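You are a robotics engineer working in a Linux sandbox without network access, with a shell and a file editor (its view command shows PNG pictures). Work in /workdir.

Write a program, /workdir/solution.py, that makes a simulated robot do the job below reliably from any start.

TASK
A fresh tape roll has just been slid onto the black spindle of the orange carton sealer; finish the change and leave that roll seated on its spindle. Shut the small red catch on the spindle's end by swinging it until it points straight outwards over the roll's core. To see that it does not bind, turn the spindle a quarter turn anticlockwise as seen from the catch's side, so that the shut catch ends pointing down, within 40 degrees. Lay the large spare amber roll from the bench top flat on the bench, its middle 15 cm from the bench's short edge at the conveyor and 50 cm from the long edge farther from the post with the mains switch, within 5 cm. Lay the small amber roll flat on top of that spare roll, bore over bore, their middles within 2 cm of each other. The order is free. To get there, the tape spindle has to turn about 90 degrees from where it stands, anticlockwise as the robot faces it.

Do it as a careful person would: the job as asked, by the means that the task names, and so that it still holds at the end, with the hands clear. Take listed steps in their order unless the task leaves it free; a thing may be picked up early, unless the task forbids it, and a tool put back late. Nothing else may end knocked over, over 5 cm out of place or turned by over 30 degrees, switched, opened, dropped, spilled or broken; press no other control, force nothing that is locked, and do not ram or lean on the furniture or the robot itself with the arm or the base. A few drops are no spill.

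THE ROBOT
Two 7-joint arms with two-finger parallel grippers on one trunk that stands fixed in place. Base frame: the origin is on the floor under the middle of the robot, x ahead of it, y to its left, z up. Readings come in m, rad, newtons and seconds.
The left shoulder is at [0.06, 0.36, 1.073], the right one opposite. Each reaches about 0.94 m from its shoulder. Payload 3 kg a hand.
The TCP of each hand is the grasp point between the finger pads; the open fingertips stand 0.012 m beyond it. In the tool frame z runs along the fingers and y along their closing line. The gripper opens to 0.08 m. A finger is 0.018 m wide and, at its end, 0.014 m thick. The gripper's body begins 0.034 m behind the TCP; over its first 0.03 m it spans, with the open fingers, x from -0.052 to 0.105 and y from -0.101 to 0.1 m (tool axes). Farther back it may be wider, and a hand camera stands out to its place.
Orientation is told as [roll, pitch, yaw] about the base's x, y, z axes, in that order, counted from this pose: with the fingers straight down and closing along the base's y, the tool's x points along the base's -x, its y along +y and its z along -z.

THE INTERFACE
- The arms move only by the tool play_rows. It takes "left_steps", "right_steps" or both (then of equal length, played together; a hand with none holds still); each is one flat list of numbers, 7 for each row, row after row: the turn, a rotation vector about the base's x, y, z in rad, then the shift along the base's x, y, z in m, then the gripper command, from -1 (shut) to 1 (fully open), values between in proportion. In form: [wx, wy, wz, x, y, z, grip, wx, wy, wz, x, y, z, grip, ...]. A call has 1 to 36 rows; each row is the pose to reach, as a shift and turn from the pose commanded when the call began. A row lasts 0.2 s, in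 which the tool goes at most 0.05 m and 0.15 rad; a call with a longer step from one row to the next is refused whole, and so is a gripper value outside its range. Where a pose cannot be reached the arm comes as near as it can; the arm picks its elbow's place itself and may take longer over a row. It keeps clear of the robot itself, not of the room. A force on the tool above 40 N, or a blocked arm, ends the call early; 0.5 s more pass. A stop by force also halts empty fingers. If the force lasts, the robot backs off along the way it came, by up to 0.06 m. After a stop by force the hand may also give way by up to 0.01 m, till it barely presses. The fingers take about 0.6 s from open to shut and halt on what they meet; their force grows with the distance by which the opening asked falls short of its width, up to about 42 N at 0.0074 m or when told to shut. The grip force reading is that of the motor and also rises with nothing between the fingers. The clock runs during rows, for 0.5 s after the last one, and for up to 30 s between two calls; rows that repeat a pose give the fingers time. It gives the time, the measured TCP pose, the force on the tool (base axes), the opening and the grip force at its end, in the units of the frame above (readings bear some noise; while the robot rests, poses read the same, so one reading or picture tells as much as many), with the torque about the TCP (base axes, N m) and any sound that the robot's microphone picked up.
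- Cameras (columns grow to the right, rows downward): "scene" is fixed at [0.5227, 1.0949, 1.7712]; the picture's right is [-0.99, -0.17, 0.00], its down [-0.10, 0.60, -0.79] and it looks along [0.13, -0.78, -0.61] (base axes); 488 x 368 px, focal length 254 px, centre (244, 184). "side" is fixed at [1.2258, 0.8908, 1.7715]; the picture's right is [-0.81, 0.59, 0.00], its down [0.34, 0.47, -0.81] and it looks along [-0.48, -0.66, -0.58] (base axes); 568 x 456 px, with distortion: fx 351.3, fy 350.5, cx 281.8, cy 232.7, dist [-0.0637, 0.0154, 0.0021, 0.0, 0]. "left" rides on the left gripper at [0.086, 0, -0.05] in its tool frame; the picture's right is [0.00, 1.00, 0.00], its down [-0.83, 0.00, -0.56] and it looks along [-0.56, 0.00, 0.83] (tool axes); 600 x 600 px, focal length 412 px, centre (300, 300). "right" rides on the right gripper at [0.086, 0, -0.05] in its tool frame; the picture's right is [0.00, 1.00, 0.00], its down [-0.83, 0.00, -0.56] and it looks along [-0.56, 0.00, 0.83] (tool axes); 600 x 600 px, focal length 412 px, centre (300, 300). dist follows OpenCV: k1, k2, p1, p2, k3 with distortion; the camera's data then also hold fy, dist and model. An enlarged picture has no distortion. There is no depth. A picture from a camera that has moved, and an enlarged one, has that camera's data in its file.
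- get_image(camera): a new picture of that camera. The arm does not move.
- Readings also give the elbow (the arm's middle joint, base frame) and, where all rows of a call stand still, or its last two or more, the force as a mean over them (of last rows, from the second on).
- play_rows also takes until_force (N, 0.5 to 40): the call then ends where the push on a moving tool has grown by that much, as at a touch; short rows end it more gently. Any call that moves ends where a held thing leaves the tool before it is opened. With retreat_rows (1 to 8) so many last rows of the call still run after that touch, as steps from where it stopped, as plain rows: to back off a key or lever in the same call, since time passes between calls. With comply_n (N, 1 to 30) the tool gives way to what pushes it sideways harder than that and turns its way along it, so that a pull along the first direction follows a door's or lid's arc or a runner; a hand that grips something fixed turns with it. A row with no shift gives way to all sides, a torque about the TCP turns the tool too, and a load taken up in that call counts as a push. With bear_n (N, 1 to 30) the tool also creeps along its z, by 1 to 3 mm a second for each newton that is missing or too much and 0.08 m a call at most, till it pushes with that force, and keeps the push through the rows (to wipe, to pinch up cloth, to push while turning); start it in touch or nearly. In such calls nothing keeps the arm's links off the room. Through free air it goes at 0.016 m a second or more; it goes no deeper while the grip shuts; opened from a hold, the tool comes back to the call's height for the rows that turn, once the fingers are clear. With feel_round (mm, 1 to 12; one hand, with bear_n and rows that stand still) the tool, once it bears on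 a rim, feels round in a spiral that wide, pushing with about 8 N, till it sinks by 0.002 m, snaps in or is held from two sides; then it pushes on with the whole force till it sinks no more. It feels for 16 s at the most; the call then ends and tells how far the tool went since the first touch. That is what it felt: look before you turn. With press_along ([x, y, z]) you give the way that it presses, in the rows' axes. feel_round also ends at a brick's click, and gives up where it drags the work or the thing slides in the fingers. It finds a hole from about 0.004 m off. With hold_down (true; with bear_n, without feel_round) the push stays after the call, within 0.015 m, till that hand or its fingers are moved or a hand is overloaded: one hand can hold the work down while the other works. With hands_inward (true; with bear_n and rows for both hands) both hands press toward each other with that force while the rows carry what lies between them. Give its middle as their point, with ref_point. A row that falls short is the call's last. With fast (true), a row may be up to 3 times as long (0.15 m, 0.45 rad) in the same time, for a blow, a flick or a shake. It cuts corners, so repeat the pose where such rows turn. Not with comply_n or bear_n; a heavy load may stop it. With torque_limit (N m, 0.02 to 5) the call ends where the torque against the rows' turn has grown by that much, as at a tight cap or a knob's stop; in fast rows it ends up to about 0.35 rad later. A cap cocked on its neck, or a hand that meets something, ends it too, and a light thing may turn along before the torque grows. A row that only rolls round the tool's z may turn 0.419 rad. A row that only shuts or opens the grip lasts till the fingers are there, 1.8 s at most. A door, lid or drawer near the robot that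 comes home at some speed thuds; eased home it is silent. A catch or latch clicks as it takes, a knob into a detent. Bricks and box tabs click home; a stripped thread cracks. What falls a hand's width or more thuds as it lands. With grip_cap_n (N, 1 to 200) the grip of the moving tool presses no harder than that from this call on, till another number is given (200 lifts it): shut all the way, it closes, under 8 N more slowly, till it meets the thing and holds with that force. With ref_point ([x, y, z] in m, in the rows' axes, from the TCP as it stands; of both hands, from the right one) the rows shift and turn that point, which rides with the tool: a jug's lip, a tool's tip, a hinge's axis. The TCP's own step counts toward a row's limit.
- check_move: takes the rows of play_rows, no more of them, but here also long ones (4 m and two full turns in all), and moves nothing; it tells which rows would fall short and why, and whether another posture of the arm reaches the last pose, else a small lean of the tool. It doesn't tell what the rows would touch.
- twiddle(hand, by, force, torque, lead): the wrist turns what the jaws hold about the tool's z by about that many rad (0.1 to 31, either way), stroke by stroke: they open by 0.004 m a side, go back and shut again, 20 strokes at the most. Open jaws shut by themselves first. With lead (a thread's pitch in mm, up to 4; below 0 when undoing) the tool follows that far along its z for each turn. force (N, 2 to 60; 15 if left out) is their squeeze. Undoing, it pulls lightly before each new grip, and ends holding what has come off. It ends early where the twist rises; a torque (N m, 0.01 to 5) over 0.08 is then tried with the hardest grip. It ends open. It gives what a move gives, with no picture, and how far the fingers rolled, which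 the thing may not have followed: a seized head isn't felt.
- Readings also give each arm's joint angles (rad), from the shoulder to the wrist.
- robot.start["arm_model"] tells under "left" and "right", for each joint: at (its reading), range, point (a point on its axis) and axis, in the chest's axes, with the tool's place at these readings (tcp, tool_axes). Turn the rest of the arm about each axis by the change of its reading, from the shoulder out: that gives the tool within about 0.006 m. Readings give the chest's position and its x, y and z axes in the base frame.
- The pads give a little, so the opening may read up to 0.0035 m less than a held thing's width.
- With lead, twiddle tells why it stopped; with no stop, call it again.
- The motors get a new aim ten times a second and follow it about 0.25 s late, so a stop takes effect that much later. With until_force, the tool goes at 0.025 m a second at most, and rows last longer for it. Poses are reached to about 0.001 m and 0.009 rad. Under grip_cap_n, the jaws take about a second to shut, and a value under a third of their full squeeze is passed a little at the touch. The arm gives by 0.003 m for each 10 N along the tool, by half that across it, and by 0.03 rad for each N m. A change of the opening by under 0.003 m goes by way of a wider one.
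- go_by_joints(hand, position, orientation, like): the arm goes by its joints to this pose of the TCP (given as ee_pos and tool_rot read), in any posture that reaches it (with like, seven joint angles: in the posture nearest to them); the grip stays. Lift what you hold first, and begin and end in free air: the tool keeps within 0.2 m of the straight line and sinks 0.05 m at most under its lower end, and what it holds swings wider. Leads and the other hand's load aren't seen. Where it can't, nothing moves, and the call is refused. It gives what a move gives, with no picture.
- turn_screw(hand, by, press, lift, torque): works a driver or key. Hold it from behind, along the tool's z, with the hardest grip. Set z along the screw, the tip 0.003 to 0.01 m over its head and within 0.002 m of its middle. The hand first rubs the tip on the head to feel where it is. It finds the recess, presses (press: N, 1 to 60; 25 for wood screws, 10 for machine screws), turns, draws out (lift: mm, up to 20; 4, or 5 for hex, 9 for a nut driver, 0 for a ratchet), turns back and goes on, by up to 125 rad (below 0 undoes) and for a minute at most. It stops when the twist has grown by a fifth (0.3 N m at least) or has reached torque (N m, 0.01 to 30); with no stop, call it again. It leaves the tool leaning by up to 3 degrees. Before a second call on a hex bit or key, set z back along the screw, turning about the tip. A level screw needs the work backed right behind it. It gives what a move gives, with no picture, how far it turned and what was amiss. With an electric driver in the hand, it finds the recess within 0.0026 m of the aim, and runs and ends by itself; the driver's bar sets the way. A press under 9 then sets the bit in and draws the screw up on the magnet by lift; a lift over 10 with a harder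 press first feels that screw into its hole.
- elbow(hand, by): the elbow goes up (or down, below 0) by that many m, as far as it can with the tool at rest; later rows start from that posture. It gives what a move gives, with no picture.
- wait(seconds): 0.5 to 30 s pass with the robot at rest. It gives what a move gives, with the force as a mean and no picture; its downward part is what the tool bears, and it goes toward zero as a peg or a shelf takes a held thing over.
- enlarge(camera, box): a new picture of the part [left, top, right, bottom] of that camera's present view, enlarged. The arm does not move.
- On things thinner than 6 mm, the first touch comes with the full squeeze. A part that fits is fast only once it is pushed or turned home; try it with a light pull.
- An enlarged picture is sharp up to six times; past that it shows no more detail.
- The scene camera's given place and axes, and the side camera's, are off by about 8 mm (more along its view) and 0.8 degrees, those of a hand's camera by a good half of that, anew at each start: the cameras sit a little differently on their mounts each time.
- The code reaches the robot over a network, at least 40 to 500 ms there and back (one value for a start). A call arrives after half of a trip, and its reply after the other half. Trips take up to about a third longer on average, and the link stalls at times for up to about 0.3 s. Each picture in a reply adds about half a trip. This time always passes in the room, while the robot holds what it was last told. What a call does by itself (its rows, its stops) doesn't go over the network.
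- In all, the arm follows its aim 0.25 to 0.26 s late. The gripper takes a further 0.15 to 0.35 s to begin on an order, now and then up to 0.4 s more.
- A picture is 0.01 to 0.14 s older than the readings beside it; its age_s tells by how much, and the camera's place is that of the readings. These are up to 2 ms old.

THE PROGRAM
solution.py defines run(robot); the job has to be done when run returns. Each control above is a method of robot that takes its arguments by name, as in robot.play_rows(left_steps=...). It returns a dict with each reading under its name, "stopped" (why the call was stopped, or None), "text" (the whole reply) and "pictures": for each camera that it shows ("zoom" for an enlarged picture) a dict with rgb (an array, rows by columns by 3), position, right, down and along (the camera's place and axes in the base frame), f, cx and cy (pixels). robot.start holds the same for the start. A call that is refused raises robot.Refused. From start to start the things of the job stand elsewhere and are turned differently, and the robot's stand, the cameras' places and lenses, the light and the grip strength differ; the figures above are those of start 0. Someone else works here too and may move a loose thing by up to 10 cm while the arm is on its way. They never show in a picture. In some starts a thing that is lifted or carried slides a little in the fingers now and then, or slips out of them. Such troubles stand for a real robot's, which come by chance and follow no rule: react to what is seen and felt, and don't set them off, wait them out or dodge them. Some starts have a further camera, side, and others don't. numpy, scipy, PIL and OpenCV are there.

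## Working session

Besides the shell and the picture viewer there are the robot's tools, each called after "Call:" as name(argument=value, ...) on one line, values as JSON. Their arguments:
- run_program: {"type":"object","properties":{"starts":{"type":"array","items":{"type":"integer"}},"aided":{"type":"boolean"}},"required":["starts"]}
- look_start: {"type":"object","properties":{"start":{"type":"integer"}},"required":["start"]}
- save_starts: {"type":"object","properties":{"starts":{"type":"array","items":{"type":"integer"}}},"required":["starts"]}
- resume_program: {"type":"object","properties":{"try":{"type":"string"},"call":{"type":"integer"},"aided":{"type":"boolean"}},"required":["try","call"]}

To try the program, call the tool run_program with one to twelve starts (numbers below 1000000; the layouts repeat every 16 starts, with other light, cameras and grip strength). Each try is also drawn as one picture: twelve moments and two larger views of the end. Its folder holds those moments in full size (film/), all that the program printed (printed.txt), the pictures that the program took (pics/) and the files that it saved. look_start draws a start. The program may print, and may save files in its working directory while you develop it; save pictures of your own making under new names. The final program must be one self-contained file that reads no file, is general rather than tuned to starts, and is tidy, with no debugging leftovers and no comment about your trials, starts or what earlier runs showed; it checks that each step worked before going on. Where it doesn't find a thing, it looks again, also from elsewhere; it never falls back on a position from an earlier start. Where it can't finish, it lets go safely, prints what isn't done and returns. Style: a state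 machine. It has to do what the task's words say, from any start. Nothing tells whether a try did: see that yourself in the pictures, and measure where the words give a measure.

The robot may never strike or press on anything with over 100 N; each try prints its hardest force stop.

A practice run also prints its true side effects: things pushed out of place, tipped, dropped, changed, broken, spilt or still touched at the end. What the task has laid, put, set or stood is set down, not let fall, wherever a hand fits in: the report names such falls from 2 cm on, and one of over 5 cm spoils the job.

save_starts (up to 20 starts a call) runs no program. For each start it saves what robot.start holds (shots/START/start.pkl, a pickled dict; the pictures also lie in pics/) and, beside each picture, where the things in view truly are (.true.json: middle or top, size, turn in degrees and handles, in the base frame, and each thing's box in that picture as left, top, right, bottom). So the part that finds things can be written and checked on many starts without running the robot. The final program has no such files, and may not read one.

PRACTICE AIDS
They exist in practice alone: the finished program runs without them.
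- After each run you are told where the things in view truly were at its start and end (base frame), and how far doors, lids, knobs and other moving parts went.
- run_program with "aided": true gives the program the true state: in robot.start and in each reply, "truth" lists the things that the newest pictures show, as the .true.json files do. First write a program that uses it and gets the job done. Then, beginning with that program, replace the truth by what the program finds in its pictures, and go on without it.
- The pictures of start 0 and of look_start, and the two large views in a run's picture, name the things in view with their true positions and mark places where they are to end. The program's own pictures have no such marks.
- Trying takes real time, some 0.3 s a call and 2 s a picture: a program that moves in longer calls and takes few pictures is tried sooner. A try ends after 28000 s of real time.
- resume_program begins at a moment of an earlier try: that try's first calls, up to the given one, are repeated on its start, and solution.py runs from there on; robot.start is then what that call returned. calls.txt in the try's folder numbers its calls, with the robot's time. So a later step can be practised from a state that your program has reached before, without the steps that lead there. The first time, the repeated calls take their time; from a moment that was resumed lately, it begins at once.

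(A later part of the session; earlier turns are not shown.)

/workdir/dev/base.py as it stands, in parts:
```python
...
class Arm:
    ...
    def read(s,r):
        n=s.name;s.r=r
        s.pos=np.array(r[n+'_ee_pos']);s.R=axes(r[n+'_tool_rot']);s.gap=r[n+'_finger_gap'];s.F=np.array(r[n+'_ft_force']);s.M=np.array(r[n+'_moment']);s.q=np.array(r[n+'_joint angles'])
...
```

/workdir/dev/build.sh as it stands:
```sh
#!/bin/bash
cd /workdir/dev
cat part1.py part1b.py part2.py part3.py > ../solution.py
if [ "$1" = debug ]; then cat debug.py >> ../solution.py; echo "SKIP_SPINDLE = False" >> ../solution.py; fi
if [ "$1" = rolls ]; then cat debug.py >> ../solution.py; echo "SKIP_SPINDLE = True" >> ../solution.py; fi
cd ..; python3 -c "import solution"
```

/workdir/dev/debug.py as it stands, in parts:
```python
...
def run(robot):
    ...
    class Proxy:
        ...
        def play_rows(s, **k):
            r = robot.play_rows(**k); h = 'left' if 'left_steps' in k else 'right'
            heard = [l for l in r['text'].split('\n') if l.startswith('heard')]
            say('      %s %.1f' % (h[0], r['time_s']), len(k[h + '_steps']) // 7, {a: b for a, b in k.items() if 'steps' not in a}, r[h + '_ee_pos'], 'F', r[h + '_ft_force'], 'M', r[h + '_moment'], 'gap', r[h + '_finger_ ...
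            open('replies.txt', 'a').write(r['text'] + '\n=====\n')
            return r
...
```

Call:
run_program(starts=[31001,42122,53243,64364,75485,86592,97713,108836,119958,131080,142206,153327])

```text
start 31001: the program ran to its end; ended at 274 s after 119 calls; force stops 0; side effects: none; picture: runs/031_start31001/film.png
truly, at the start (base frame, m): tape roll catch middle [0.775, -0.409, 1.318], turned to 100.0 degrees (shut 0.0, open 120.0); tape spindle middle [0.824, -0.429, 1.311], turned to 0.0 degrees (shut 0.0, open 360.0); spare machine tape roll middle [0.658, 0.377, 0.74], turned 90.0 degrees; hand tape roll middle [0.589, 0.58, 0.74], turned 95.0 degrees; mains isolator middle [0.267, 0.02, 1.125], turned to 45.0 degrees (shut -45.0, open 45.0)
truly, at the end (base frame, m): tape roll catch middle [0.775, -0.43, 1.281], turned to -0.0 degrees (shut 0.0, open 120.0); tape spindle middle [0.824, -0.429, 1.311], turned to 90.9 degrees (shut 0.0, open 360.0); spare machine tape roll middle [0.877, 0.415, 0.74], turned 89.0 degrees; hand tape roll middle [0.875, 0.415, 0.788], turned 99.0 degrees; large tape roll middle [0.822, -0.43, 1.309], turned 90.0 degrees; pressure wheel middle [0.676, -0.466, 0.946], turned to 0.0 degrees (shut 0.0, open 360.0); steel roller middle [0.804, 0.23, 0.691], turned to 0.0 degrees (shut 0.0, open 360.0); pressure wheel middle [0.676, -0.586, 0.946], turned to 0.0 degrees (shut 0.0, open 360.0); tape applying roller middle [0.819, -0.546, 0.976], turned to 0.0 degrees (shut 0.0, open 360.0); steel roller middle [0.804, 0.165, 0.691], turned to 0.0 degrees (shut 0.0, open 360.0)
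truly, parts that move: tape roll catch turns from 0 (shut) to 120 (open) degrees: 100 at the start, 0 to 101.2 on the way, -0 at the end; tape spindle turns from 0 (shut) to 360 (open) degrees: 0 at the start, 0 to 90.9 on the way, 90.9 at the end; mains isolator turns from -45 (shut) to 45 (open) degrees: 45 at the start, 45 to 45 on the way, 45 at the end; pressure wheel turns from 0 (shut) to 360 (open) degrees: 0 at the start, 0 to 0 on the way, 0 at the end; pressure wheel turns from 0 (shut) to 360 (open) degrees: 0 at the start, 0 to 0 on the way, 0 at the end; tape applying roller turns from 0 (shut) to 360 (open) degrees: 0 at the start, 0 to 0 on the way, 0 at the end; sprung roller arm slides from 0 (shut) to 20 (open) mm: -0 at the start, -0 to -0 on the way, -0 at the end; pressure wheel turns from 0 (shut) to 360 (open) degrees: 0 at the start, 0 to 0 on the way, 0 at the end

start 42122: the program ran to its end; ended at 227 s after 123 calls; force stops 0; side effects: none; picture: runs/031_start42122/film.png
truly, at the start (base frame, m): tape roll catch middle [0.775, -0.358, 1.318], turned to 100.0 degrees (shut 0.0, open 120.0); tape spindle middle [0.824, -0.379, 1.311], turned to 0.0 degrees (shut 0.0, open 360.0); spare machine tape roll middle [0.722, 0.446, 0.74], turned -129.0 degrees; hand tape roll middle [0.76, 0.713, 0.74], turned 96.0 degrees; mains isolator middle [0.267, 0.07, 1.125], turned to 45.0 degrees (shut -45.0, open 45.0)
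truly, at the end (base frame, m): tape roll catch middle [0.775, -0.379, 1.281], turned to 0.0 degrees (shut 0.0, open 120.0); tape spindle middle [0.824, -0.379, 1.311], turned to 89.4 degrees (shut 0.0, open 360.0); spare machine tape roll middle [0.881, 0.469, 0.74], turned -123.0 degrees; hand tape roll middle [0.881, 0.469, 0.788], turned 98.0 degrees; large tape roll middle [0.823, -0.379, 1.309], turned 90.0 degrees; pressure wheel middle [0.676, -0.416, 0.946], turned to 0.0 degrees (shut 0.0, open 360.0); steel roller middle [0.804, 0.28, 0.691], turned to 0.0 degrees (shut 0.0, open 360.0); pressure wheel middle [0.676, -0.535, 0.946], turned to 0.0 degrees (shut 0.0, open 360.0); tape applying roller middle [0.819, -0.495, 0.976], turned to 0.0 degrees (shut 0.0, open 360.0); steel roller middle [0.804, 0.215, 0.691], turned to 0.0 degrees (shut 0.0, open 360.0)
truly, parts that move: tape roll catch turns from 0 (shut) to 120 (open) degrees: 100 at the start, 0 to 102.3 on the way, 0 at the end; tape spindle turns from 0 (shut) to 360 (open) degrees: 0 at the start, 0 to 89.4 on the way, 89.4 at the end; mains isolator turns from -45 (shut) to 45 (open) degrees: 45 at the start, 45 to 45 on the way, 45 at the end; pressure wheel turns from 0 (shut) to 360 (open) degrees: 0 at the start, 0 to 0 on the way, 0 at the end; pressure wheel turns from 0 (shut) to 360 (open) degrees: 0 at the start, 0 to 0 on the way, 0 at the end; tape applying roller turns from 0 (shut) to 360 (open) degrees: 0 at the start, 0 to 0 on the way, 0 at the end; sprung roller arm slides from 0 (shut) to 20 (open) mm: -0 at the start, -0 to -0 on the way, -0 at the end; pressure wheel turns from 0 (shut) to 360 (open) degrees: 0 at the start, 0 to 0 on the way, 0 at the end

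start 53243: the program ran to its end; ended at 226 s after 118 calls; force stops 0; side effects: none; picture: runs/031_start53243/film.png
truly, at the start (base frame, m): tape roll catch middle [0.775, -0.409, 1.318], turned to 100.0 degrees (shut 0.0, open 120.0); tape spindle middle [0.824, -0.429, 1.311], turned to 0.0 degrees (shut 0.0, open 360.0); spare machine tape roll middle [0.712, 0.459, 0.74], turned -160.0 degrees; hand tape roll middle [0.611, 0.708, 0.74], turned 164.0 degrees; mains isolator middle [0.267, 0.02, 1.125], turned to 45.0 degrees (shut -45.0, open 45.0)
truly, at the end (base frame, m): tape roll catch middle [0.775, -0.43, 1.281], turned to 0.0 degrees (shut 0.0, open 120.0); tape spindle middle [0.824, -0.429, 1.311], turned to 91.1 degrees (shut 0.0, open 360.0); spare machine tape roll middle [0.877, 0.418, 0.74], turned -158.0 degrees; hand tape roll middle [0.877, 0.418, 0.788], turned 162.0 degrees; large tape roll middle [0.822, -0.43, 1.309], turned 90.0 degrees; pressure wheel middle [0.676, -0.466, 0.946], turned to 0.0 degrees (shut 0.0, open 360.0); steel roller middle [0.804, 0.23, 0.691], turned to 0.0 degrees (shut 0.0, open 360.0); pressure wheel middle [0.676, -0.586, 0.946], turned to 0.0 degrees (shut 0.0, open 360.0); tape applying roller middle [0.819, -0.546, 0.976], turned to 0.0 degrees (shut 0.0, open 360.0); steel roller middle [0.804, 0.165, 0.691], turned to 0.0 degrees (shut 0.0, open 360.0)
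truly, parts that move: tape roll catch turns from 0 (shut) to 120 (open) degrees: 100 at the start, -0 to 100.3 on the way, 0 at the end; tape spindle turns from 0 (shut) to 360 (open) degrees: 0 at the start, -0.2 to 91.1 on the way, 91.1 at the end; mains isolator turns from -45 (shut) to 45 (open) degrees: 45 at the start, 45 to 45 on the way, 45 at the end; pressure wheel turns from 0 (shut) to 360 (open) degrees: 0 at the start, 0 to 0 on the way, 0 at the end; pressure wheel turns from 0 (shut) to 360 (open) degrees: 0 at the start, 0 to 0 on the way, 0 at the end; tape applying roller turns from 0 (shut) to 360 (open) degrees: 0 at the start, 0 to 0 on the way, 0 at the end; pressure wheel turns from 0 (shut) to 360 (open) degrees: 0 at the start, 0 to 0 on the way, 0 at the end; sprung roller arm slides from 0 (shut) to 20 (open) mm: -0 at the start, -0 to -0 on the way, -0 at the end

start 64364: the program ran to its end; ended at 239 s after 118 calls; force stops 0; side effects: none; picture: runs/031_start64364/film.png
truly, at the start (base frame, m): tape roll catch middle [0.775, -0.408, 1.318], turned to 100.0 degrees (shut 0.0, open 120.0); tape spindle middle [0.824, -0.429, 1.311], turned to 0.0 degrees (shut 0.0, open 360.0); spare machine tape roll middle [0.633, 0.437, 0.74], turned -61.0 degrees; hand tape roll middle [0.614, 0.685, 0.74], turned -92.0 degrees; mains isolator middle [0.267, 0.02, 1.125], turned to 45.0 degrees (shut -45.0, open 45.0)
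truly, at the end (base frame, m): tape roll catch middle [0.775, -0.429, 1.281], turned to -0.0 degrees (shut 0.0, open 120.0); tape spindle middle [0.824, -0.429, 1.311], turned to 90.6 degrees (shut 0.0, open 360.0); spare machine tape roll middle [0.873, 0.415, 0.74], turned -64.0 degrees; hand tape roll middle [0.871, 0.416, 0.788], turned -95.0 degrees; large tape roll middle [0.823, -0.429, 1.309], turned 90.0 degrees; pressure wheel middle [0.676, -0.466, 0.946], turned to 0.0 degrees (shut 0.0, open 360.0); steel roller middle [0.804, 0.23, 0.691], turned to 0.0 degrees (shut 0.0, open 360.0); pressure wheel middle [0.676, -0.585, 0.946], turned to 0.0 degrees (shut 0.0, open 360.0); tape applying roller middle [0.819, -0.545, 0.976], turned to 0.0 degrees (shut 0.0, open 360.0); steel roller middle [0.804, 0.165, 0.691], turned to 0.0 degrees (shut 0.0, open 360.0)
truly, parts that move: tape roll catch turns from 0 (shut) to 120 (open) degrees: 100 at the start, 0 to 100.1 on the way, -0 at the end; tape spindle turns from 0 (shut) to 360 (open) degrees: 0 at the start, 0 to 90.6 on the way, 90.6 at the end; mains isolator turns from -45 (shut) to 45 (open) degrees: 45 at the start, 45 to 45 on the way, 45 at the end; pressure wheel turns from 0 (shut) to 360 (open) degrees: 0 at the start, 0 to 0 on the way, 0 at the end; pressure wheel turns from 0 (shut) to 360 (open) degrees: 0 at the start, 0 to 0 on the way, 0 at the end; tape applying roller turns from 0 (shut) to 360 (open) degrees: 0 at the start, 0 to 0 on the way, 0 at the end; sprung roller arm slides from 0 (shut) to 20 (open) mm: -0 at the start, -0 to -0 on the way, -0 at the end; pressure wheel turns from 0 (shut) to 360 (open) degrees: 0 at the start, 0 to 0 on the way, 0 at the end

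start 75485: the program ran to its end; ended at 244 s after 119 calls; force stops 0; side effects: none; picture: runs/031_start75485/film.png
truly, at the start (base frame, m): tape roll catch middle [0.775, -0.409, 1.318], turned to 100.0 degrees (shut 0.0, open 120.0); tape spindle middle [0.824, -0.429, 1.311], turned to 0.0 degrees (shut 0.0, open 360.0); spare machine tape roll middle [0.721, 0.423, 0.74], turned -3.0 degrees; hand tape roll middle [0.758, 0.695, 0.74], turned -173.0 degrees; mains isolator middle [0.267, 0.02, 1.125], turned to 45.0 degrees (shut -45.0, open 45.0)
truly, at the end (base frame, m): tape roll catch middle [0.775, -0.429, 1.281], turned to 0.0 degrees (shut 0.0, open 120.0); tape spindle middle [0.824, -0.429, 1.311], turned to 89.6 degrees (shut 0.0, open 360.0); spare machine tape roll middle [0.876, 0.418, 0.74], turned -2.0 degrees; hand tape roll middle [0.876, 0.418, 0.788], turned -171.0 degrees; large tape roll middle [0.823, -0.43, 1.309], turned 90.0 degrees; pressure wheel middle [0.676, -0.466, 0.946], turned to 0.0 degrees (shut 0.0, open 360.0); steel roller middle [0.804, 0.23, 0.691], turned to 0.0 degrees (shut 0.0, open 360.0); steel roller middle [0.804, 0.165, 0.691], turned to 0.0 degrees (shut 0.0, open 360.0)
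truly, parts that move: tape roll catch turns from 0 (shut) to 120 (open) degrees: 100 at the start, 0 to 100.7 on the way, 0 at the end; tape spindle turns from 0 (shut) to 360 (open) degrees: 0 at the start, 0 to 89.6 on the way, 89.6 at the end; mains isolator turns from -45 (shut) to 45 (open) degrees: 45 at the start, 45 to 45 on the way, 45 at the end; pressure wheel turns from 0 (shut) to 360 (open) degrees: 0 at the start, 0 to 0 on the way, 0 at the end; pressure wheel turns from 0 (shut) to 360 (open) degrees: 0 at the start, 0 to 0 on the way, 0 at the end; pressure wheel turns from 0 (shut) to 360 (open) degrees: 0 at the start, 0 to 0 on the way, 0 at the end; sprung roller arm slides from 0 (shut) to 20 (open) mm: -0 at the start, -0 to -0 on the way, -0 at the end; tape applying roller turns from 0 (shut) to 360 (open) degrees: 0 at the start, 0 to 0 on the way, 0 at the end

start 86592: the program ran to its end; ended at 245 s after 118 calls; force stops 0; side effects: none; picture: runs/031_start86592/film.png
truly, at the start (base frame, m): tape roll catch middle [0.775, -0.358, 1.318], turned to 100.0 degrees (shut 0.0, open 120.0); tape spindle middle [0.824, -0.379, 1.311], turned to 0.0 degrees (shut 0.0, open 360.0); spare machine tape roll middle [0.635, 0.425, 0.74], turned -23.0 degrees; hand tape roll middle [0.666, 0.633, 0.74], turned -2.0 degrees; mains isolator middle [0.267, 0.07, 1.125], turned to 45.0 degrees (shut -45.0, open 45.0)
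truly, at the end (base frame, m): tape roll catch middle [0.775, -0.379, 1.281], turned to 0.0 degrees (shut 0.0, open 120.0); tape spindle middle [0.824, -0.379, 1.311], turned to 89.4 degrees (shut 0.0, open 360.0); spare machine tape roll middle [0.877, 0.467, 0.74], turned -23.0 degrees; hand tape roll middle [0.876, 0.467, 0.788], turned 1.0 degrees; large tape roll middle [0.823, -0.379, 1.309], turned 90.0 degrees; pressure wheel middle [0.676, -0.416, 0.946], turned to 0.0 degrees (shut 0.0, open 360.0); steel roller middle [0.804, 0.28, 0.691], turned to 0.0 degrees (shut 0.0, open 360.0); sprung roller arm middle [0.816, -0.486, 0.99], slid to -0.0 (shut 0.0, open 0.02); pressure wheel middle [0.676, -0.535, 0.946], turned to 0.0 degrees (shut 0.0, open 360.0); steel roller middle [0.804, 0.215, 0.691], turned to 0.0 degrees (shut 0.0, open 360.0)
truly, parts that move: tape roll catch turns from 0 (shut) to 120 (open) degrees: 100 at the start, -0 to 100 on the way, 0 at the end; tape spindle turns from 0 (shut) to 360 (open) degrees: 0 at the start, 0 to 89.4 on the way, 89.4 at the end; mains isolator turns from -45 (shut) to 45 (open) degrees: 45 at the start, 45 to 45 on the way, 45 at the end; pressure wheel turns from 0 (shut) to 360 (open) degrees: 0 at the start, 0 to 0 on the way, 0 at the end; pressure wheel turns from 0 (shut) to 360 (open) degrees: 0 at the start, 0 to 0 on the way, 0 at the end; sprung roller arm slides from 0 (shut) to 20 (open) mm: -0 at the start, -0 to -0 on the way, -0 at the end; tape applying roller turns from 0 (shut) to 360 (open) degrees: 0 at the start, 0 to 0 on the way, 0 at the end; pressure wheel turns from 0 (shut) to 360 (open) degrees: 0 at the start, 0 to 0 on the way, 0 at the end

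start 97713: the program ran to its end; ended at 228 s after 122 calls; force stops 0; side effects: none; picture: runs/031_start97713/film.png
truly, at the start (base frame, m): tape roll catch middle [0.825, -0.358, 1.318], turned to 100.0 degrees (shut 0.0, open 120.0); tape spindle middle [0.874, -0.379, 1.311], turned to 0.0 degrees (shut 0.0, open 360.0); spare machine tape roll middle [0.66, 0.408, 0.74], turned 98.0 degrees; hand tape roll middle [0.694, 0.685, 0.74], turned -37.0 degrees; mains isolator middle [0.317, 0.07, 1.125], turned to 45.0 degrees (shut -45.0, open 45.0)
truly, at the end (base frame, m): tape roll catch middle [0.825, -0.38, 1.281], turned to 0.0 degrees (shut 0.0, open 120.0); tape spindle middle [0.874, -0.379, 1.311], turned to 91.6 degrees (shut 0.0, open 360.0); spare machine tape roll middle [0.916, 0.465, 0.74], turned 100.0 degrees; hand tape roll middle [0.915, 0.465, 0.788], turned -38.0 degrees; large tape roll middle [0.873, -0.379, 1.309], turned 90.0 degrees; pressure wheel middle [0.726, -0.416, 0.946], turned to 0.0 degrees (shut 0.0, open 360.0); steel roller middle [0.854, 0.28, 0.691], turned to 0.0 degrees (shut 0.0, open 360.0); pressure wheel middle [0.726, -0.535, 0.946], turned to 0.0 degrees (shut 0.0, open 360.0); steel roller middle [0.854, 0.215, 0.691], turned to 0.0 degrees (shut 0.0, open 360.0); tape applying roller middle [0.869, -0.495, 0.976], turned to 0.0 degrees (shut 0.0, open 360.0)
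truly, parts that move: tape roll catch turns from 0 (shut) to 120 (open) degrees: 100 at the start, -0 to 102.5 on the way, 0 at the end; tape spindle turns from 0 (shut) to 360 (open) degrees: 0 at the start, -1.7 to 91.6 on the way, 91.6 at the end; mains isolator turns from -45 (shut) to 45 (open) degrees: 45 at the start, 45 to 45 on the way, 45 at the end; pressure wheel turns from 0 (shut) to 360 (open) degrees: 0 at the start, 0 to 0 on the way, 0 at the end; pressure wheel turns from 0 (shut) to 360 (open) degrees: 0 at the start, 0 to 0 on the way, 0 at the end; tape applying roller turns from 0 (shut) to 360 (open) degrees: 0 at the start, 0 to 0 on the way, 0 at the end; sprung roller arm slides from 0 (shut) to 20 (open) mm: -0 at the start, -0 to -0 on the way, -0 at the end; pressure wheel turns from 0 (shut) to 360 (open) degrees: 0 at the start, 0 to 0 on the way, 0 at the end

start 108836: the program ran to its end; ended at 258 s after 123 calls; force stops 0; side effects: none; picture: runs/031_start108836/film.png
truly, at the start (base frame, m): tape roll catch middle [0.825, -0.359, 1.318], turned to 100.0 degrees (shut 0.0, open 120.0); tape spindle middle [0.874, -0.379, 1.311], turned to 0.0 degrees (shut 0.0, open 360.0); spare machine tape roll middle [0.733, 0.422, 0.74], turned 54.0 degrees; hand tape roll middle [0.654, 0.664, 0.74], turned 69.0 degrees; mains isolator middle [0.317, 0.07, 1.125], turned to 45.0 degrees (shut -45.0, open 45.0)
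truly, at the end (base frame, m): tape roll catch middle [0.825, -0.38, 1.281], turned to 0.0 degrees (shut 0.0, open 120.0); tape spindle middle [0.874, -0.379, 1.311], turned to 91.3 degrees (shut 0.0, open 360.0); spare machine tape roll middle [0.916, 0.464, 0.74], turned 54.0 degrees; hand tape roll middle [0.916, 0.464, 0.788], turned 68.0 degrees; large tape roll middle [0.873, -0.38, 1.309], turned 90.0 degrees; steel roller middle [0.854, 0.28, 0.691], turned to 0.0 degrees (shut 0.0, open 360.0); pressure wheel middle [0.726, -0.416, 0.946], turned to 0.0 degrees (shut 0.0, open 360.0); pressure wheel middle [0.726, -0.536, 0.946], turned to 0.0 degrees (shut 0.0, open 360.0); steel roller middle [0.854, 0.215, 0.691], turned to 0.0 degrees (shut 0.0, open 360.0); tape applying roller middle [0.869, -0.496, 0.976], turned to 0.0 degrees (shut 0.0, open 360.0)
truly, parts that move: tape roll catch turns from 0 (shut) to 120 (open) degrees: 100 at the start, -0 to 100.5 on the way, 0 at the end; tape spindle turns from 0 (shut) to 360 (open) degrees: 0 at the start, -0.3 to 91.3 on the way, 91.3 at the end; mains isolator turns from -45 (shut) to 45 (open) degrees: 45 at the start, 45 to 45 on the way, 45 at the end; pressure wheel turns from 0 (shut) to 360 (open) degrees: 0 at the start, 0 to 0 on the way, 0 at the end; pressure wheel turns from 0 (shut) to 360 (open) degrees: 0 at the start, 0 to 0 on the way, 0 at the end; tape applying roller turns from 0 (shut) to 360 (open) degrees: 0 at the start, 0 to 0 on the way, 0 at the end; sprung roller arm slides from 0 (shut) to 20 (open) mm: -0 at the start, -0 to -0 on the way, -0 at the end; pressure wheel turns from 0 (shut) to 360 (open) degrees: 0 at the start, 0 to 0 on the way, 0 at the end

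start 119958: the program ran to its end; ended at 244 s after 122 calls; force stops 0; side effects: none; picture: runs/031_start119958/film.png
truly, at the start (base frame, m): tape roll catch middle [0.825, -0.409, 1.318], turned to 100.0 degrees (shut 0.0, open 120.0); tape spindle middle [0.874, -0.429, 1.311], turned to 0.0 degrees (shut 0.0, open 360.0); spare machine tape roll middle [0.694, 0.502, 0.74], turned -50.0 degrees; hand tape roll middle [0.708, 0.752, 0.74], turned -177.0 degrees; mains isolator middle [0.317, 0.02, 1.125], turned to 45.0 degrees (shut -45.0, open 45.0)
truly, at the end (base frame, m): tape roll catch middle [0.825, -0.429, 1.281], turned to -0.0 degrees (shut 0.0, open 120.0); tape spindle middle [0.874, -0.429, 1.311], turned to 89.4 degrees (shut 0.0, open 360.0); spare machine tape roll middle [0.919, 0.416, 0.74], turned -46.0 degrees; hand tape roll middle [0.921, 0.416, 0.788], turned 142.0 degrees; large tape roll middle [0.872, -0.43, 1.309], turned 90.0 degrees; pressure wheel middle [0.726, -0.466, 0.946], turned to 0.0 degrees (shut 0.0, open 360.0); steel roller middle [0.854, 0.23, 0.691], turned to 0.0 degrees (shut 0.0, open 360.0); pressure wheel middle [0.726, -0.586, 0.946], turned to 0.0 degrees (shut 0.0, open 360.0); steel roller middle [0.854, 0.165, 0.691], turned to 0.0 degrees (shut 0.0, open 360.0); tape applying roller middle [0.869, -0.546, 0.976], turned to 0.0 degrees (shut 0.0, open 360.0)
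truly, parts that move: tape roll catch turns from 0 (shut) to 120 (open) degrees: 100 at the start, -0 to 100.4 on the way, -0 at the end; tape spindle turns from 0 (shut) to 360 (open) degrees: 0 at the start, 0 to 89.4 on the way, 89.4 at the end; mains isolator turns from -45 (shut) to 45 (open) degrees: 45 at the start, 45 to 45 on the way, 45 at the end; pressure wheel turns from 0 (shut) to 360 (open) degrees: 0 at the start, 0 to 0 on the way, 0 at the end; pressure wheel turns from 0 (shut) to 360 (open) degrees: 0 at the start, 0 to 0 on the way, 0 at the end; pressure wheel turns from 0 (shut) to 360 (open) degrees: 0 at the start, 0 to 0 on the way, 0 at the end; tape applying roller turns from 0 (shut) to 360 (open) degrees: 0 at the start, 0 to 0 on the way, 0 at the end; sprung roller arm slides from 0 (shut) to 20 (open) mm: -0 at the start, -0 to -0 on the way, -0 at the end

start 131080: the program ran to its end; ended at 242 s after 118 calls; force stops 0; side effects: none; picture: runs/031_start131080/film.png
truly, at the start (base frame, m): tape roll catch middle [0.775, -0.409, 1.318], turned to 100.0 degrees (shut 0.0, open 120.0); tape spindle middle [0.824, -0.429, 1.311], turned to 0.0 degrees (shut 0.0, open 360.0); spare machine tape roll middle [0.66, 0.484, 0.74], turned -35.0 degrees; hand tape roll middle [0.613, 0.731, 0.74], turned -135.0 degrees; mains isolator middle [0.267, 0.02, 1.125], turned to 45.0 degrees (shut -45.0, open 45.0)
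truly, at the end (base frame, m): tape roll catch middle [0.775, -0.429, 1.281], turned to -0.0 degrees (shut 0.0, open 120.0); tape spindle middle [0.824, -0.429, 1.311], turned to 89.2 degrees (shut 0.0, open 360.0); spare machine tape roll middle [0.876, 0.417, 0.74], turned -37.0 degrees; hand tape roll middle [0.875, 0.418, 0.788], turned -130.0 degrees; large tape roll middle [0.823, -0.43, 1.309], turned 90.0 degrees; pressure wheel middle [0.676, -0.466, 0.946], turned to 0.0 degrees (shut 0.0, open 360.0); steel roller middle [0.804, 0.23, 0.691], turned to 0.0 degrees (shut 0.0, open 360.0); sprung roller arm middle [0.816, -0.536, 0.99], slid to -0.0 (shut 0.0, open 0.02); pressure wheel middle [0.676, -0.586, 0.946], turned to 0.0 degrees (shut 0.0, open 360.0); tape applying roller middle [0.819, -0.546, 0.976], turned to 0.0 degrees (shut 0.0, open 360.0); steel roller middle [0.804, 0.165, 0.691], turned to 0.0 degrees (shut 0.0, open 360.0)
truly, parts that move: tape roll catch turns from 0 (shut) to 120 (open) degrees: 100 at the start, -0 to 100.9 on the way, -0 at the end; tape spindle turns from 0 (shut) to 360 (open) degrees: 0 at the start, -3 to 89.2 on the way, 89.2 at the end; mains isolator turns from -45 (shut) to 45 (open) degrees: 45 at the start, 45 to 45 on the way, 45 at the end; pressure wheel turns from 0 (shut) to 360 (open) degrees: 0 at the start, 0 to 0 on the way, 0 at the end; pressure wheel turns from 0 (shut) to 360 (open) degrees: 0 at the start, 0 to 0 on the way, 0 at the end; sprung roller arm slides from 0 (shut) to 20 (open) mm: -0 at the start, -0 to -0 on the way, -0 at the end; tape applying roller turns from 0 (shut) to 360 (open) degrees: 0 at the start, 0 to 0 on the way, 0 at the end; pressure wheel turns from 0 (shut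) to 360 (open) degrees: 0 at the start, 0 to 0 on the way, 0 at the end

start 142206: the program ran to its end; ended at 260 s after 124 calls; force stops 0; side effects: none; picture: runs/031_start142206/film.png
truly, at the start (base frame, m): tape roll catch middle [0.775, -0.409, 1.318], turned to 100.0 degrees (shut 0.0, open 120.0); tape spindle middle [0.824, -0.429, 1.311], turned to 0.0 degrees (shut 0.0, open 360.0); spare machine tape roll middle [0.595, 0.398, 0.74], turned -35.0 degrees; hand tape roll middle [0.576, 0.666, 0.74], turned 92.0 degrees; mains isolator middle [0.267, 0.02, 1.125], turned to 45.0 degrees (shut -45.0, open 45.0)
truly, at the end (base frame, m): tape roll catch middle [0.775, -0.429, 1.281], turned to -0.0 degrees (shut 0.0, open 120.0); tape spindle middle [0.824, -0.429, 1.311], turned to 88.5 degrees (shut 0.0, open 360.0); spare machine tape roll middle [0.877, 0.415, 0.74], turned -29.0 degrees; hand tape roll middle [0.879, 0.414, 0.788], turned 90.0 degrees; large tape roll middle [0.822, -0.43, 1.309], turned 90.0 degrees; pressure wheel middle [0.676, -0.466, 0.946], turned to 0.0 degrees (shut 0.0, open 360.0); steel roller middle [0.804, 0.23, 0.691], turned to 0.0 degrees (shut 0.0, open 360.0); sprung roller arm middle [0.816, -0.536, 0.99], slid to -0.0 (shut 0.0, open 0.02); steel roller middle [0.804, 0.165, 0.691], turned to 0.0 degrees (shut 0.0, open 360.0)
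truly, parts that move: tape roll catch turns from 0 (shut) to 120 (open) degrees: 100 at the start, -0 to 100 on the way, -0 at the end; tape spindle turns from 0 (shut) to 360 (open) degrees: 0 at the start, 0 to 88.5 on the way, 88.5 at the end; mains isolator turns from -45 (shut) to 45 (open) degrees: 45 at the start, 45 to 45 on the way, 45 at the end; pressure wheel turns from 0 (shut) to 360 (open) degrees: 0 at the start, 0 to 0 on the way, 0 at the end; pressure wheel turns from 0 (shut) to 360 (open) degrees: 0 at the start, 0 to 0 on the way, 0 at the end; pressure wheel turns from 0 (shut) to 360 (open) degrees: 0 at the start, 0 to 0 on the way, 0 at the end; sprung roller arm slides from 0 (shut) to 20 (open) mm: -0 at the start, -0 to -0 on the way, -0 at the end; tape applying roller turns from 0 (shut) to 360 (open) degrees: 0 at the start, 0 to 0 on the way, 0 at the end

start 153327: the program ran to its end; ended at 683 s after 357 calls; force stops 2, the hardest at 40 N; side effects: none; picture: runs/031_start153327/film.png
truly, at the start (base frame, m): tape roll catch middle [0.775, -0.409, 1.318], turned to 100.0 degrees (shut 0.0, open 120.0); tape spindle middle [0.824, -0.429, 1.311], turned to 0.0 degrees (shut 0.0, open 360.0); spare machine tape roll middle [0.612, 0.368, 0.74], turned -104.0 degrees; hand tape roll middle [0.539, 0.618, 0.74], turned 70.0 degrees; mains isolator middle [0.267, 0.02, 1.125], turned to 45.0 degrees (shut -45.0, open 45.0)
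truly, at the end (base frame, m): tape roll catch middle [0.775, -0.428, 1.281], turned to -0.0 degrees (shut 0.0, open 120.0); tape spindle middle [0.824, -0.429, 1.311], turned to 87.6 degrees (shut 0.0, open 360.0); spare machine tape roll middle [0.681, 0.362, 0.74], turned -82.0 degrees; hand tape roll middle [0.539, 0.618, 0.74], turned 70.0 degrees; large tape roll middle [0.822, -0.43, 1.309], turned 90.0 degrees; pressure wheel middle [0.676, -0.466, 0.946], turned to 0.0 degrees (shut 0.0, open 360.0); steel roller middle [0.804, 0.23, 0.691], turned to 0.0 degrees (shut 0.0, open 360.0); pressure wheel middle [0.676, -0.586, 0.946], turned to 0.0 degrees (shut 0.0, open 360.0); tape applying roller middle [0.819, -0.546, 0.976], turned to 0.0 degrees (shut 0.0, open 360.0); steel roller middle [0.804, 0.165, 0.691], turned to 0.0 degrees (shut 0.0, open 360.0)
truly, parts that move: tape roll catch turns from 0 (shut) to 120 (open) degrees: 100 at the start, -0 to 100 on the way, -0 at the end; tape spindle turns from 0 (shut) to 360 (open) degrees: 0 at the start, 0 to 87.6 on the way, 87.6 at the end; mains isolator turns from -45 (shut) to 45 (open) degrees: 45 at the start, 45 to 45 on the way, 45 at the end; pressure wheel turns from 0 (shut) to 360 (open) degrees: 0 at the start, 0 to 0 on the way, 0 at the end; pressure wheel turns from 0 (shut) to 360 (open) degrees: 0 at the start, 0 to 0 on the way, 0 at the end; tape applying roller turns from 0 (shut) to 360 (open) degrees: 0 at the start, 0 to 0 on the way, 0 at the end; sprung roller arm slides from 0 (shut) to 20 (open) mm: -0 at the start, -0 to -0 on the way, -0 at the end; pressure wheel turns from 0 (shut) to 360 (open) degrees: 0 at the start, 0 to 0 on the way, 0 at the end
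carry: the large roll is not in the fingers
carry: the large roll is not in the fingers
carry: the large roll is not in the fingers
carry: the large roll is not in the fingers
carry: the large roll has shifted in the fingers
carry: the large roll is not in the fingers
carry: the large roll is not in the fingers
carry: the large roll is not in the fingers
carry: the large roll has shifted in the fingers
carry: the large roll is not in the fingers
carry: the large roll has shifted in the fingers
Not done: laying the large spare roll at its place with the small roll on top.
```

View /workdir/runs/031_start153327/film.png

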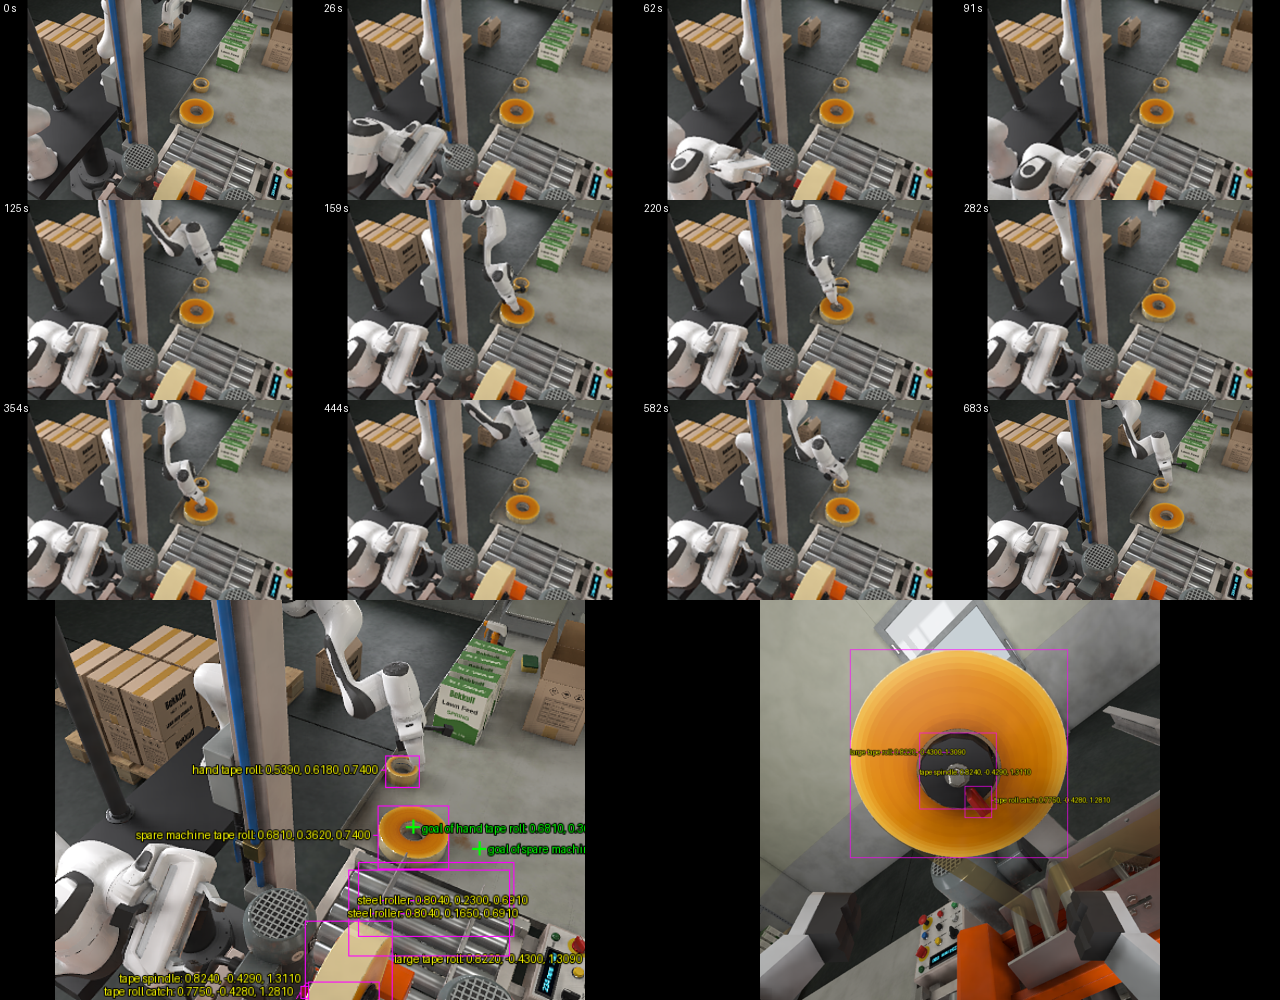

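```bash
cd /workdir && cp solution.py dev/good_031.py && sed -i "s/'gap', r\[h + '_finger_gap'\], 'q'/'gap', r[h + '_finger_gap'], r[h + '_finger_force'], 'q'/" dev/debug.py && dev/build.sh rolls && echo "StateMachine.MOST_SETBACKS = 3" >> solution.py; ls runs/031_start153327/pics | wc -l; ls runs/031_start153327/pics | head -40 | tr '\n' ' '
```

```text
216
000_left.json 000_left.png 000_right.json 000_right.png 000_scene.json 000_scene.png 000_side.json 000_side.png 007_right.json 007_right.png 009_right.json 009_right.png 012_right.json 012_right.png 014_right.json 014_right.png 017_right.json 017_right.png 019_right.json 019_right.png 022_right.json 022_right.png 024_right.json 024_right.png 040_right.json 040_right.png 042_right.json 042_right.png 058_right.json 058_right.png 061_right.json 061_right.png 064_left.json 064_left.png 067_left.json 067_left.png 069_left.json 069_left.png 072_left.json 072_left.png 
```

Call:
run_program(starts=[153327], aided=true)

```text
start 153327: the program ran to its end; ended at 234 s after 125 calls; force stops 0; side effects: none; picture: runs/032_start153327/film.png
truly, at the start (base frame, m): tape roll catch middle [0.775, -0.409, 1.318], turned to 100.0 degrees (shut 0.0, open 120.0); tape spindle middle [0.824, -0.429, 1.311], turned to 0.0 degrees (shut 0.0, open 360.0); spare machine tape roll middle [0.612, 0.368, 0.74], turned -104.0 degrees; hand tape roll middle [0.539, 0.618, 0.74], turned 70.0 degrees; mains isolator middle [0.267, 0.02, 1.125], turned to 45.0 degrees (shut -45.0, open 45.0)
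truly, at the end (base frame, m): tape roll catch middle [0.775, -0.409, 1.318], turned to 100.0 degrees (shut 0.0, open 120.0); tape spindle middle [0.824, -0.429, 1.311], turned to 0.0 degrees (shut 0.0, open 360.0); spare machine tape roll middle [0.64, 0.399, 0.74], turned -64.0 degrees; hand tape roll middle [0.539, 0.618, 0.74], turned 70.0 degrees; steel roller middle [0.804, 0.23, 0.691], turned to 0.0 degrees (shut 0.0, open 360.0); steel roller middle [0.804, 0.165, 0.691], turned to 0.0 degrees (shut 0.0, open 360.0)
truly, parts that move: tape roll catch turns from 0 (shut) to 120 (open) degrees: 100 at the start, 100 to 100 on the way, 100 at the end; tape spindle turns from 0 (shut) to 360 (open) degrees: 0 at the start, 0 to 0 on the way, 0 at the end; mains isolator turns from -45 (shut) to 45 (open) degrees: 45 at the start, 45 to 45 on the way, 45 at the end; air supply lever turns from 90 (shut) to 0 (open) degrees: 0 at the start, 0 to 0 on the way, 0 at the end; steel roller turns from 0 (shut) to 360 (open) degrees: 0 at the start, 0 to 0 on the way, 0 at the end; steel roller turns from 0 (shut) to 360 (open) degrees: 0 at the start, 0 to 0 on the way, 0 at the end; steel roller turns from 0 (shut) to 360 (open) degrees: 0 at the start, 0 to 0 on the way, 0 at the end; steel roller turns from 0 (shut) to 360 (open) degrees: 0 at the start, 0 to 0 on the way, 0 at the end
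carry: the large roll has shifted in the fingers
carry: the large roll has shifted in the fingers
carry: the large roll has shifted in the fingers
carry: the large roll has shifted in the fingers
Not done: laying the large spare roll at its place with the small roll on top.
```

```bash
cd /workdir && cp dev/good_031.py solution.py; awk '/^grip/{c++} c>=1 && c<=2' runs/032_start153327/log.txt | sed -E "s/ q \[[^]]*\]//; s/'hand ', [^)]*//; s/\('small'[^)]*\)//" | cut -c1-230 | awk '/^recover/{skip=1} /^grip/{skip=0} !skip' | head -64
```

```text
grip
      l 50.7 4 {'until_force': 5} [0.5642, 0.4186, 0.7841] F [-0.1, 0.8, 0.5] M [0.01, -0.01, 0.0] gap 0.0798 0.1  
      l 53.0 8 {'until_force': 5} [0.5613, 0.4178, 0.7515] F [0.8, 0.0, 0.0] M [-0.02, 0.02, -0.01] gap 0.0798 0.1  
      pic [('spare', [0.612, 0.368, 0.74], 0), ()]
      l 55.1 4 {} [0.5613, 0.4178, 0.7516] F [-0.3, 0.1, 0.2] M [0.03, -0.01, -0.03] gap 0.072 0.1  
      l 56.8 4 {} [0.5613, 0.4175, 0.7516] F [-3.0, -0.8, 0.2] M [-0.01, -0.04, -0.05] gap 0.069 5.7  
      l 58.5 4 {} [0.5611, 0.4174, 0.7516] F [-2.3, -1.1, 0.3] M [0.01, 0.14, -0.23] gap 0.0685 18.7  
      l 59.5 2 {} [0.5611, 0.4174, 0.7516] F [-3.5, -1.1, -0.4] M [-0.23, -0.43, -0.28] gap 0.0684 18.8  
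   = [('large', [0.6113, 0.3674, 0.7407], 0.1), ] side 136 hold [0. 0. 0.] 
carry
      pic [('spare', [0.612, 0.369, 0.74], 0), ()]
      l 61.7 6 {'until_force': 25} [0.5608, 0.4176, 0.7674] F [-0.5, 0.4, -10.8] M [0.39, 0.47, 0.06] gap 0.0685 19.3  
   = [('large', [0.6149, 0.3707, 0.7551], 1.0), ] side 137 hold [2.  1.  1.8] 
carry
      pic [('spare', [0.614, 0.371, 0.748], 4), ()]
      l 63.5 4 {'until_force': 25} [0.5627, 0.4165, 0.773] F [-0.2, 0.2, -13.8] M [0.62, 0.65, 0.01] gap 0.0697 19.9  
   = [('large', [0.6178, 0.3698, 0.7586], 0.8), ] side 137 hold [0.1 2.  8.1] 
carry
      pic [('spare', [0.614, 0.369, 0.751], 6), ()]
      l 65.4 3 {'until_force': 25} [0.5622, 0.4166, 0.7759] F [-0.7, -0.3, -12.5] M [0.62, 0.74, 0.01] gap 0.0705 20.4  
   = [('large', [0.617, 0.3687, 0.7608], 0.4), ] side 137 hold [-3.6  2.3 14.6] 
carry
      pic [('spare', [0.615, 0.368, 0.758], 1), ()]
      l 66.6 20 {'until_force': 10} [0.5633, 0.4162, 0.7738] F [0.4, -0.1, -9.4] M [0.21, 0.15, -0.05] gap 0.0704 20.5 stopped in row 1 (left hand): the force on the tool changed by as much as was asked; the commanded pose now li 
   = [('large', [0.6177, 0.3676, 0.7561], 1.3), ] side 137 hold [-5.   2.6 16.8] 
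carry
      pic [('spare', [0.617, 0.37, 0.747], 4), ()]
   SETBACK the large roll has shifted in the fingers
   = [('large', [0.6177, 0.3676, 0.7561], 1.3), ] side 137 hold [-5.   2.6 16.8] 
grip
      l 102.6 4 {'until_force': 5} [0.5951, 0.4347, 0.7821] F [0.5, 0.3, -0.6] M [-0.01, -0.03, 0.01] gap 0.08 0.0  
      l 104.9 8 {'until_force': 5} [0.5953, 0.4371, 0.7525] F [0.4, 0.2, 0.3] M [-0.03, 0.04, -0.01] gap 0.08 0.0  
      pic [('spare', [0.619, 0.37, 0.74], 0), ()]
      l 107.1 4 {} [0.5954, 0.4368, 0.7526] F [0.4, -1.2, 0.3] M [0.0, 0.02, 0.05] gap 0.0725 0.4  
      l 108.9 4 {} [0.5953, 0.4362, 0.7525] F [-0.5, -2.3, 0.1] M [0.02, 0.04, -0.07] gap 0.0694 5.6  
      l 110.8 4 {} [0.595, 0.4364, 0.7525] F [1.2, -1.9, -0.6] M [0.0, -0.04, -0.2] gap 0.069 20.0  
      l 111.9 2 {} [0.595, 0.4364, 0.7525] F [1.0, -1.4, 0.0] M [0.0, -0.05, -0.21] gap 0.069 20.4  
   = [('large', [0.6205, 0.3703, 0.7418], 0.3), ] side 111 hold [0. 0. 0.] 
carry
      pic [('spare', [0.618, 0.371, 0.74], 0), ()]
      l 114.1 6 {'until_force': 25} [0.5948, 0.4369, 0.7687] F [-0.2, 0.7, -10.1] M [0.5, 0.25, 0.08] gap 0.0685 18.1  
   = [('large', [0.6202, 0.3717, 0.7553], 1.1), ] side 111 hold [-0.8 -0.5  1.6] 
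carry
      pic [('spare', [0.621, 0.372, 0.748], 4), ()]
      l 115.9 4 {'until_force': 25} [0.5959, 0.4363, 0.776] F [-0.6, -0.1, -9.0] M [0.42, 0.17, -0.12] gap 0.0703 20.1  
   = [('large', [0.6245, 0.3707, 0.7613], 0.3), ] side 111 hold [-0.7  1.1  9.4] 
carry
      pic [('spare', [0.621, 0.371, 0.75], 6), ()]
      l 117.5 3 {'until_force': 25} [0.5955, 0.437, 0.7778] F [0.4, 0.0, -9.1] M [0.34, 0.13, 0.08] gap 0.0702 20.2  
   = [('large', [0.6248, 0.3708, 0.7604], 0.5), ] side 112 hold [-5.6  1.3 18.8] 
carry
      pic [('spare', [0.625, 0.371, 0.748], 4), ()]
   SETBACK the large roll has shifted in the fingers
   = [('large', [0.6248, 0.3708, 0.7604], 0.5), ] side 112 hold [-5.6  1.3 18.8] 
```

```bash
cd /workdir && for f in runs/0{22,23,24,30,32}_*/replies.txt; do python3 - $f <<'E'
import sys,re
t=open(sys.argv[1]).read().split('=====')
v=[(float(re.search(r'left_finger_gap: (\S+)',x).group(1)),float(re.search(r'left_finger_force: (\S+)',x).group(1))) for x in t if 'left_finger_gap' in x]
L=[a for a in v if a[1]>15 and a[0]>0.05]
print(sys.argv[1].split('/')[1], L[1] if len(L)>1 else L, end=' | ')
E
done
```

```text
022_start2000 (0.0688, 22.5) | 022_start6484 (0.0687, 34.7) | 023_start1 (0.0686, 44.0) | 023_start14 (0.068, 36.2) | 023_start15 (0.0684, 39.9) | 023_start2000 (0.069, 22.9) | 023_start6 (0.0686, 38.8) | 023_start8 (0.0681, 22.6) | 024_start24 (0.0681, 28.4) | 024_start8 (0.068, 23.4) | 030_start0 (0.0682, 41.1) | 030_start11 (0.0684, 33.9) | 030_start12 (0.0683, 34.1) | 030_start15 (0.0682, 39.7) | 030_start3 (0.0681, 32.1) | 030_start4 (0.0679, 38.5) | 030_start5 (0.0687, 37.1) | 030_start7 (0.0679, 35.7) | 032_start153327 (0.0684, 18.8) | 
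```

```bash
cd /workdir && for r in 023_start2000 023_start8 024_start8 024_start24 030_start3 030_start12 023_start15; do echo -n "$r: "; awk '/^grip/{c++} c==1' runs/$r/log.txt | awk '/^(set_down|recover)/{exit} 1' | grep -oE "hold \[[^]]*\]" | sed 's/hold //' | tr '\n' ' '; echo; done; grep -v -E "^[0-9]+ [0-9.]+ s (play_rows|get_image|go_by_joints)$" runs/031_start153327/calls.txt | head -5; grep -n -B1 -A4 "class Arm" dev/part2.py | head -3; sed -n 1,200p dev/dry.py | grep -n -E "finger_gap|def |LIFT" 
```

```text
023_start2000: [0. 0. 0.] [-0.9  1.2 -0.8] [-1.8  2.6  5.5] [-2.8  2.5  7.9] [-2.3  2.5  7. ] [-2.5  2.5  7.8] 
023_start8: [0. 0. 0.] [ 0.5  0.2 -0.6] [-4.3  1.2  6.3] [-5.3  1.6  7.7] [-5.4  2.1  7.8] [-5.4  1.4  7.7] 
024_start8: [0. 0. 0.] [ 0.2  0.7 -0.7] [-3.2  0.9  4.7] [-4.2  2.3  7. ] [-4.8  2.1  7.5] [-9.2  2.2 17.1] 
024_start24: [0. 0. 0.] [-0.   2.1 -0.1] [-0.2  2.7  1.1] [0.1 2.7 1.3] [0.2 3.2 2.3] 
030_start3: [0. 0. 0.] [ 0.4 -0.4 -0.4] [ 0.3 -0.3  0. ] [ 0.4 -0.3 -0.2] [ 0.3 -0.3  0.1] 
030_start12: [0. 0. 0.] [ 0.6 -0.8  0.2] [ 0.4 -0.6  0.2] [ 0.6 -0.6  0.6] [ 0.5 -0.6  0.5] 
023_start15: [0. 0. 0.] [ 0.3 -0.8 -0. ] [-1.4 -0.7  4.9] [-1.3 -0.4  2.9] [-2.1 -0.3  4.7] [-1.4 -0.9  2.3] 
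8-
9:class Arm:
10-    """An arm with its gripper and its camera."""
5:def module(path):
12:    def __init__(s,S,lay,rng,wild,slide):
21:    def shove(s):
27:    def face(s,r):
32:    def support(s,f):
35:    def reply(s,stopped=None):
37:        return {'left_ee_pos':p,'left_tool_rot':Rot.from_matrix(A@R0).as_euler('xyz'),'left_ft_force':[0,0,0.],'left_finger_gap':s.gap,'left_joint angles':list(s.q),'stopped':stopped}
38:    def play_rows(s,left_steps,until_force=None):
71:    def go_by_joints(s,hand,position,orientation,like):
91:def trial(S,seed,wild=0,slide=0.0,verbose=False):
95:        def of_held_thing(s,*a): s.held=True; return s
114:def work(a): return trial(work.S,*a)
```

```bash
cd /workdir && dev/build.sh debug
```

```text
(no output)
```

Call:
run_program(starts=[153327], aided=true)

```text
start 153327: the program ran to its end; ended at 304 s after 152 calls; force stops 0; side effects: none; picture: runs/033_start153327/film.png
truly, at the start (base frame, m): tape roll catch middle [0.775, -0.409, 1.318], turned to 100.0 degrees (shut 0.0, open 120.0); tape spindle middle [0.824, -0.429, 1.311], turned to 0.0 degrees (shut 0.0, open 360.0); spare machine tape roll middle [0.612, 0.368, 0.74], turned -104.0 degrees; hand tape roll middle [0.539, 0.618, 0.74], turned 70.0 degrees; mains isolator middle [0.267, 0.02, 1.125], turned to 45.0 degrees (shut -45.0, open 45.0)
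truly, at the end (base frame, m): tape roll catch middle [0.775, -0.429, 1.281], turned to -0.0 degrees (shut 0.0, open 120.0); tape spindle middle [0.824, -0.429, 1.311], turned to 89.6 degrees (shut 0.0, open 360.0); spare machine tape roll middle [0.884, 0.419, 0.74], turned -80.0 degrees; hand tape roll middle [0.886, 0.416, 0.788], turned 102.0 degrees; large tape roll middle [0.823, -0.43, 1.309], turned 90.0 degrees; pressure wheel middle [0.676, -0.466, 0.946], turned to 0.0 degrees (shut 0.0, open 360.0); steel roller middle [0.804, 0.23, 0.691], turned to 0.0 degrees (shut 0.0, open 360.0); pressure wheel middle [0.676, -0.586, 0.946], turned to 0.0 degrees (shut 0.0, open 360.0); tape applying roller middle [0.819, -0.546, 0.976], turned to 0.0 degrees (shut 0.0, open 360.0); steel roller middle [0.804, 0.165, 0.691], turned to 0.0 degrees (shut 0.0, open 360.0)
truly, parts that move: tape roll catch turns from 0 (shut) to 120 (open) degrees: 100 at the start, 0 to 100 on the way, -0 at the end; tape spindle turns from 0 (shut) to 360 (open) degrees: 0 at the start, 0 to 89.6 on the way, 89.6 at the end; mains isolator turns from -45 (shut) to 45 (open) degrees: 45 at the start, 45 to 45 on the way, 45 at the end; pressure wheel turns from 0 (shut) to 360 (open) degrees: 0 at the start, 0 to 0 on the way, 0 at the end; pressure wheel turns from 0 (shut) to 360 (open) degrees: 0 at the start, 0 to 0 on the way, 0 at the end; tape applying roller turns from 0 (shut) to 360 (open) degrees: 0 at the start, 0 to 0 on the way, 0 at the end; sprung roller arm slides from 0 (shut) to 20 (open) mm: -0 at the start, -0 to -0 on the way, -0 at the end; pressure wheel turns from 0 (shut) to 360 (open) degrees: 0 at the start, 0 to 0 on the way, 0 at the end
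carry: the large roll is not in the fingers
```

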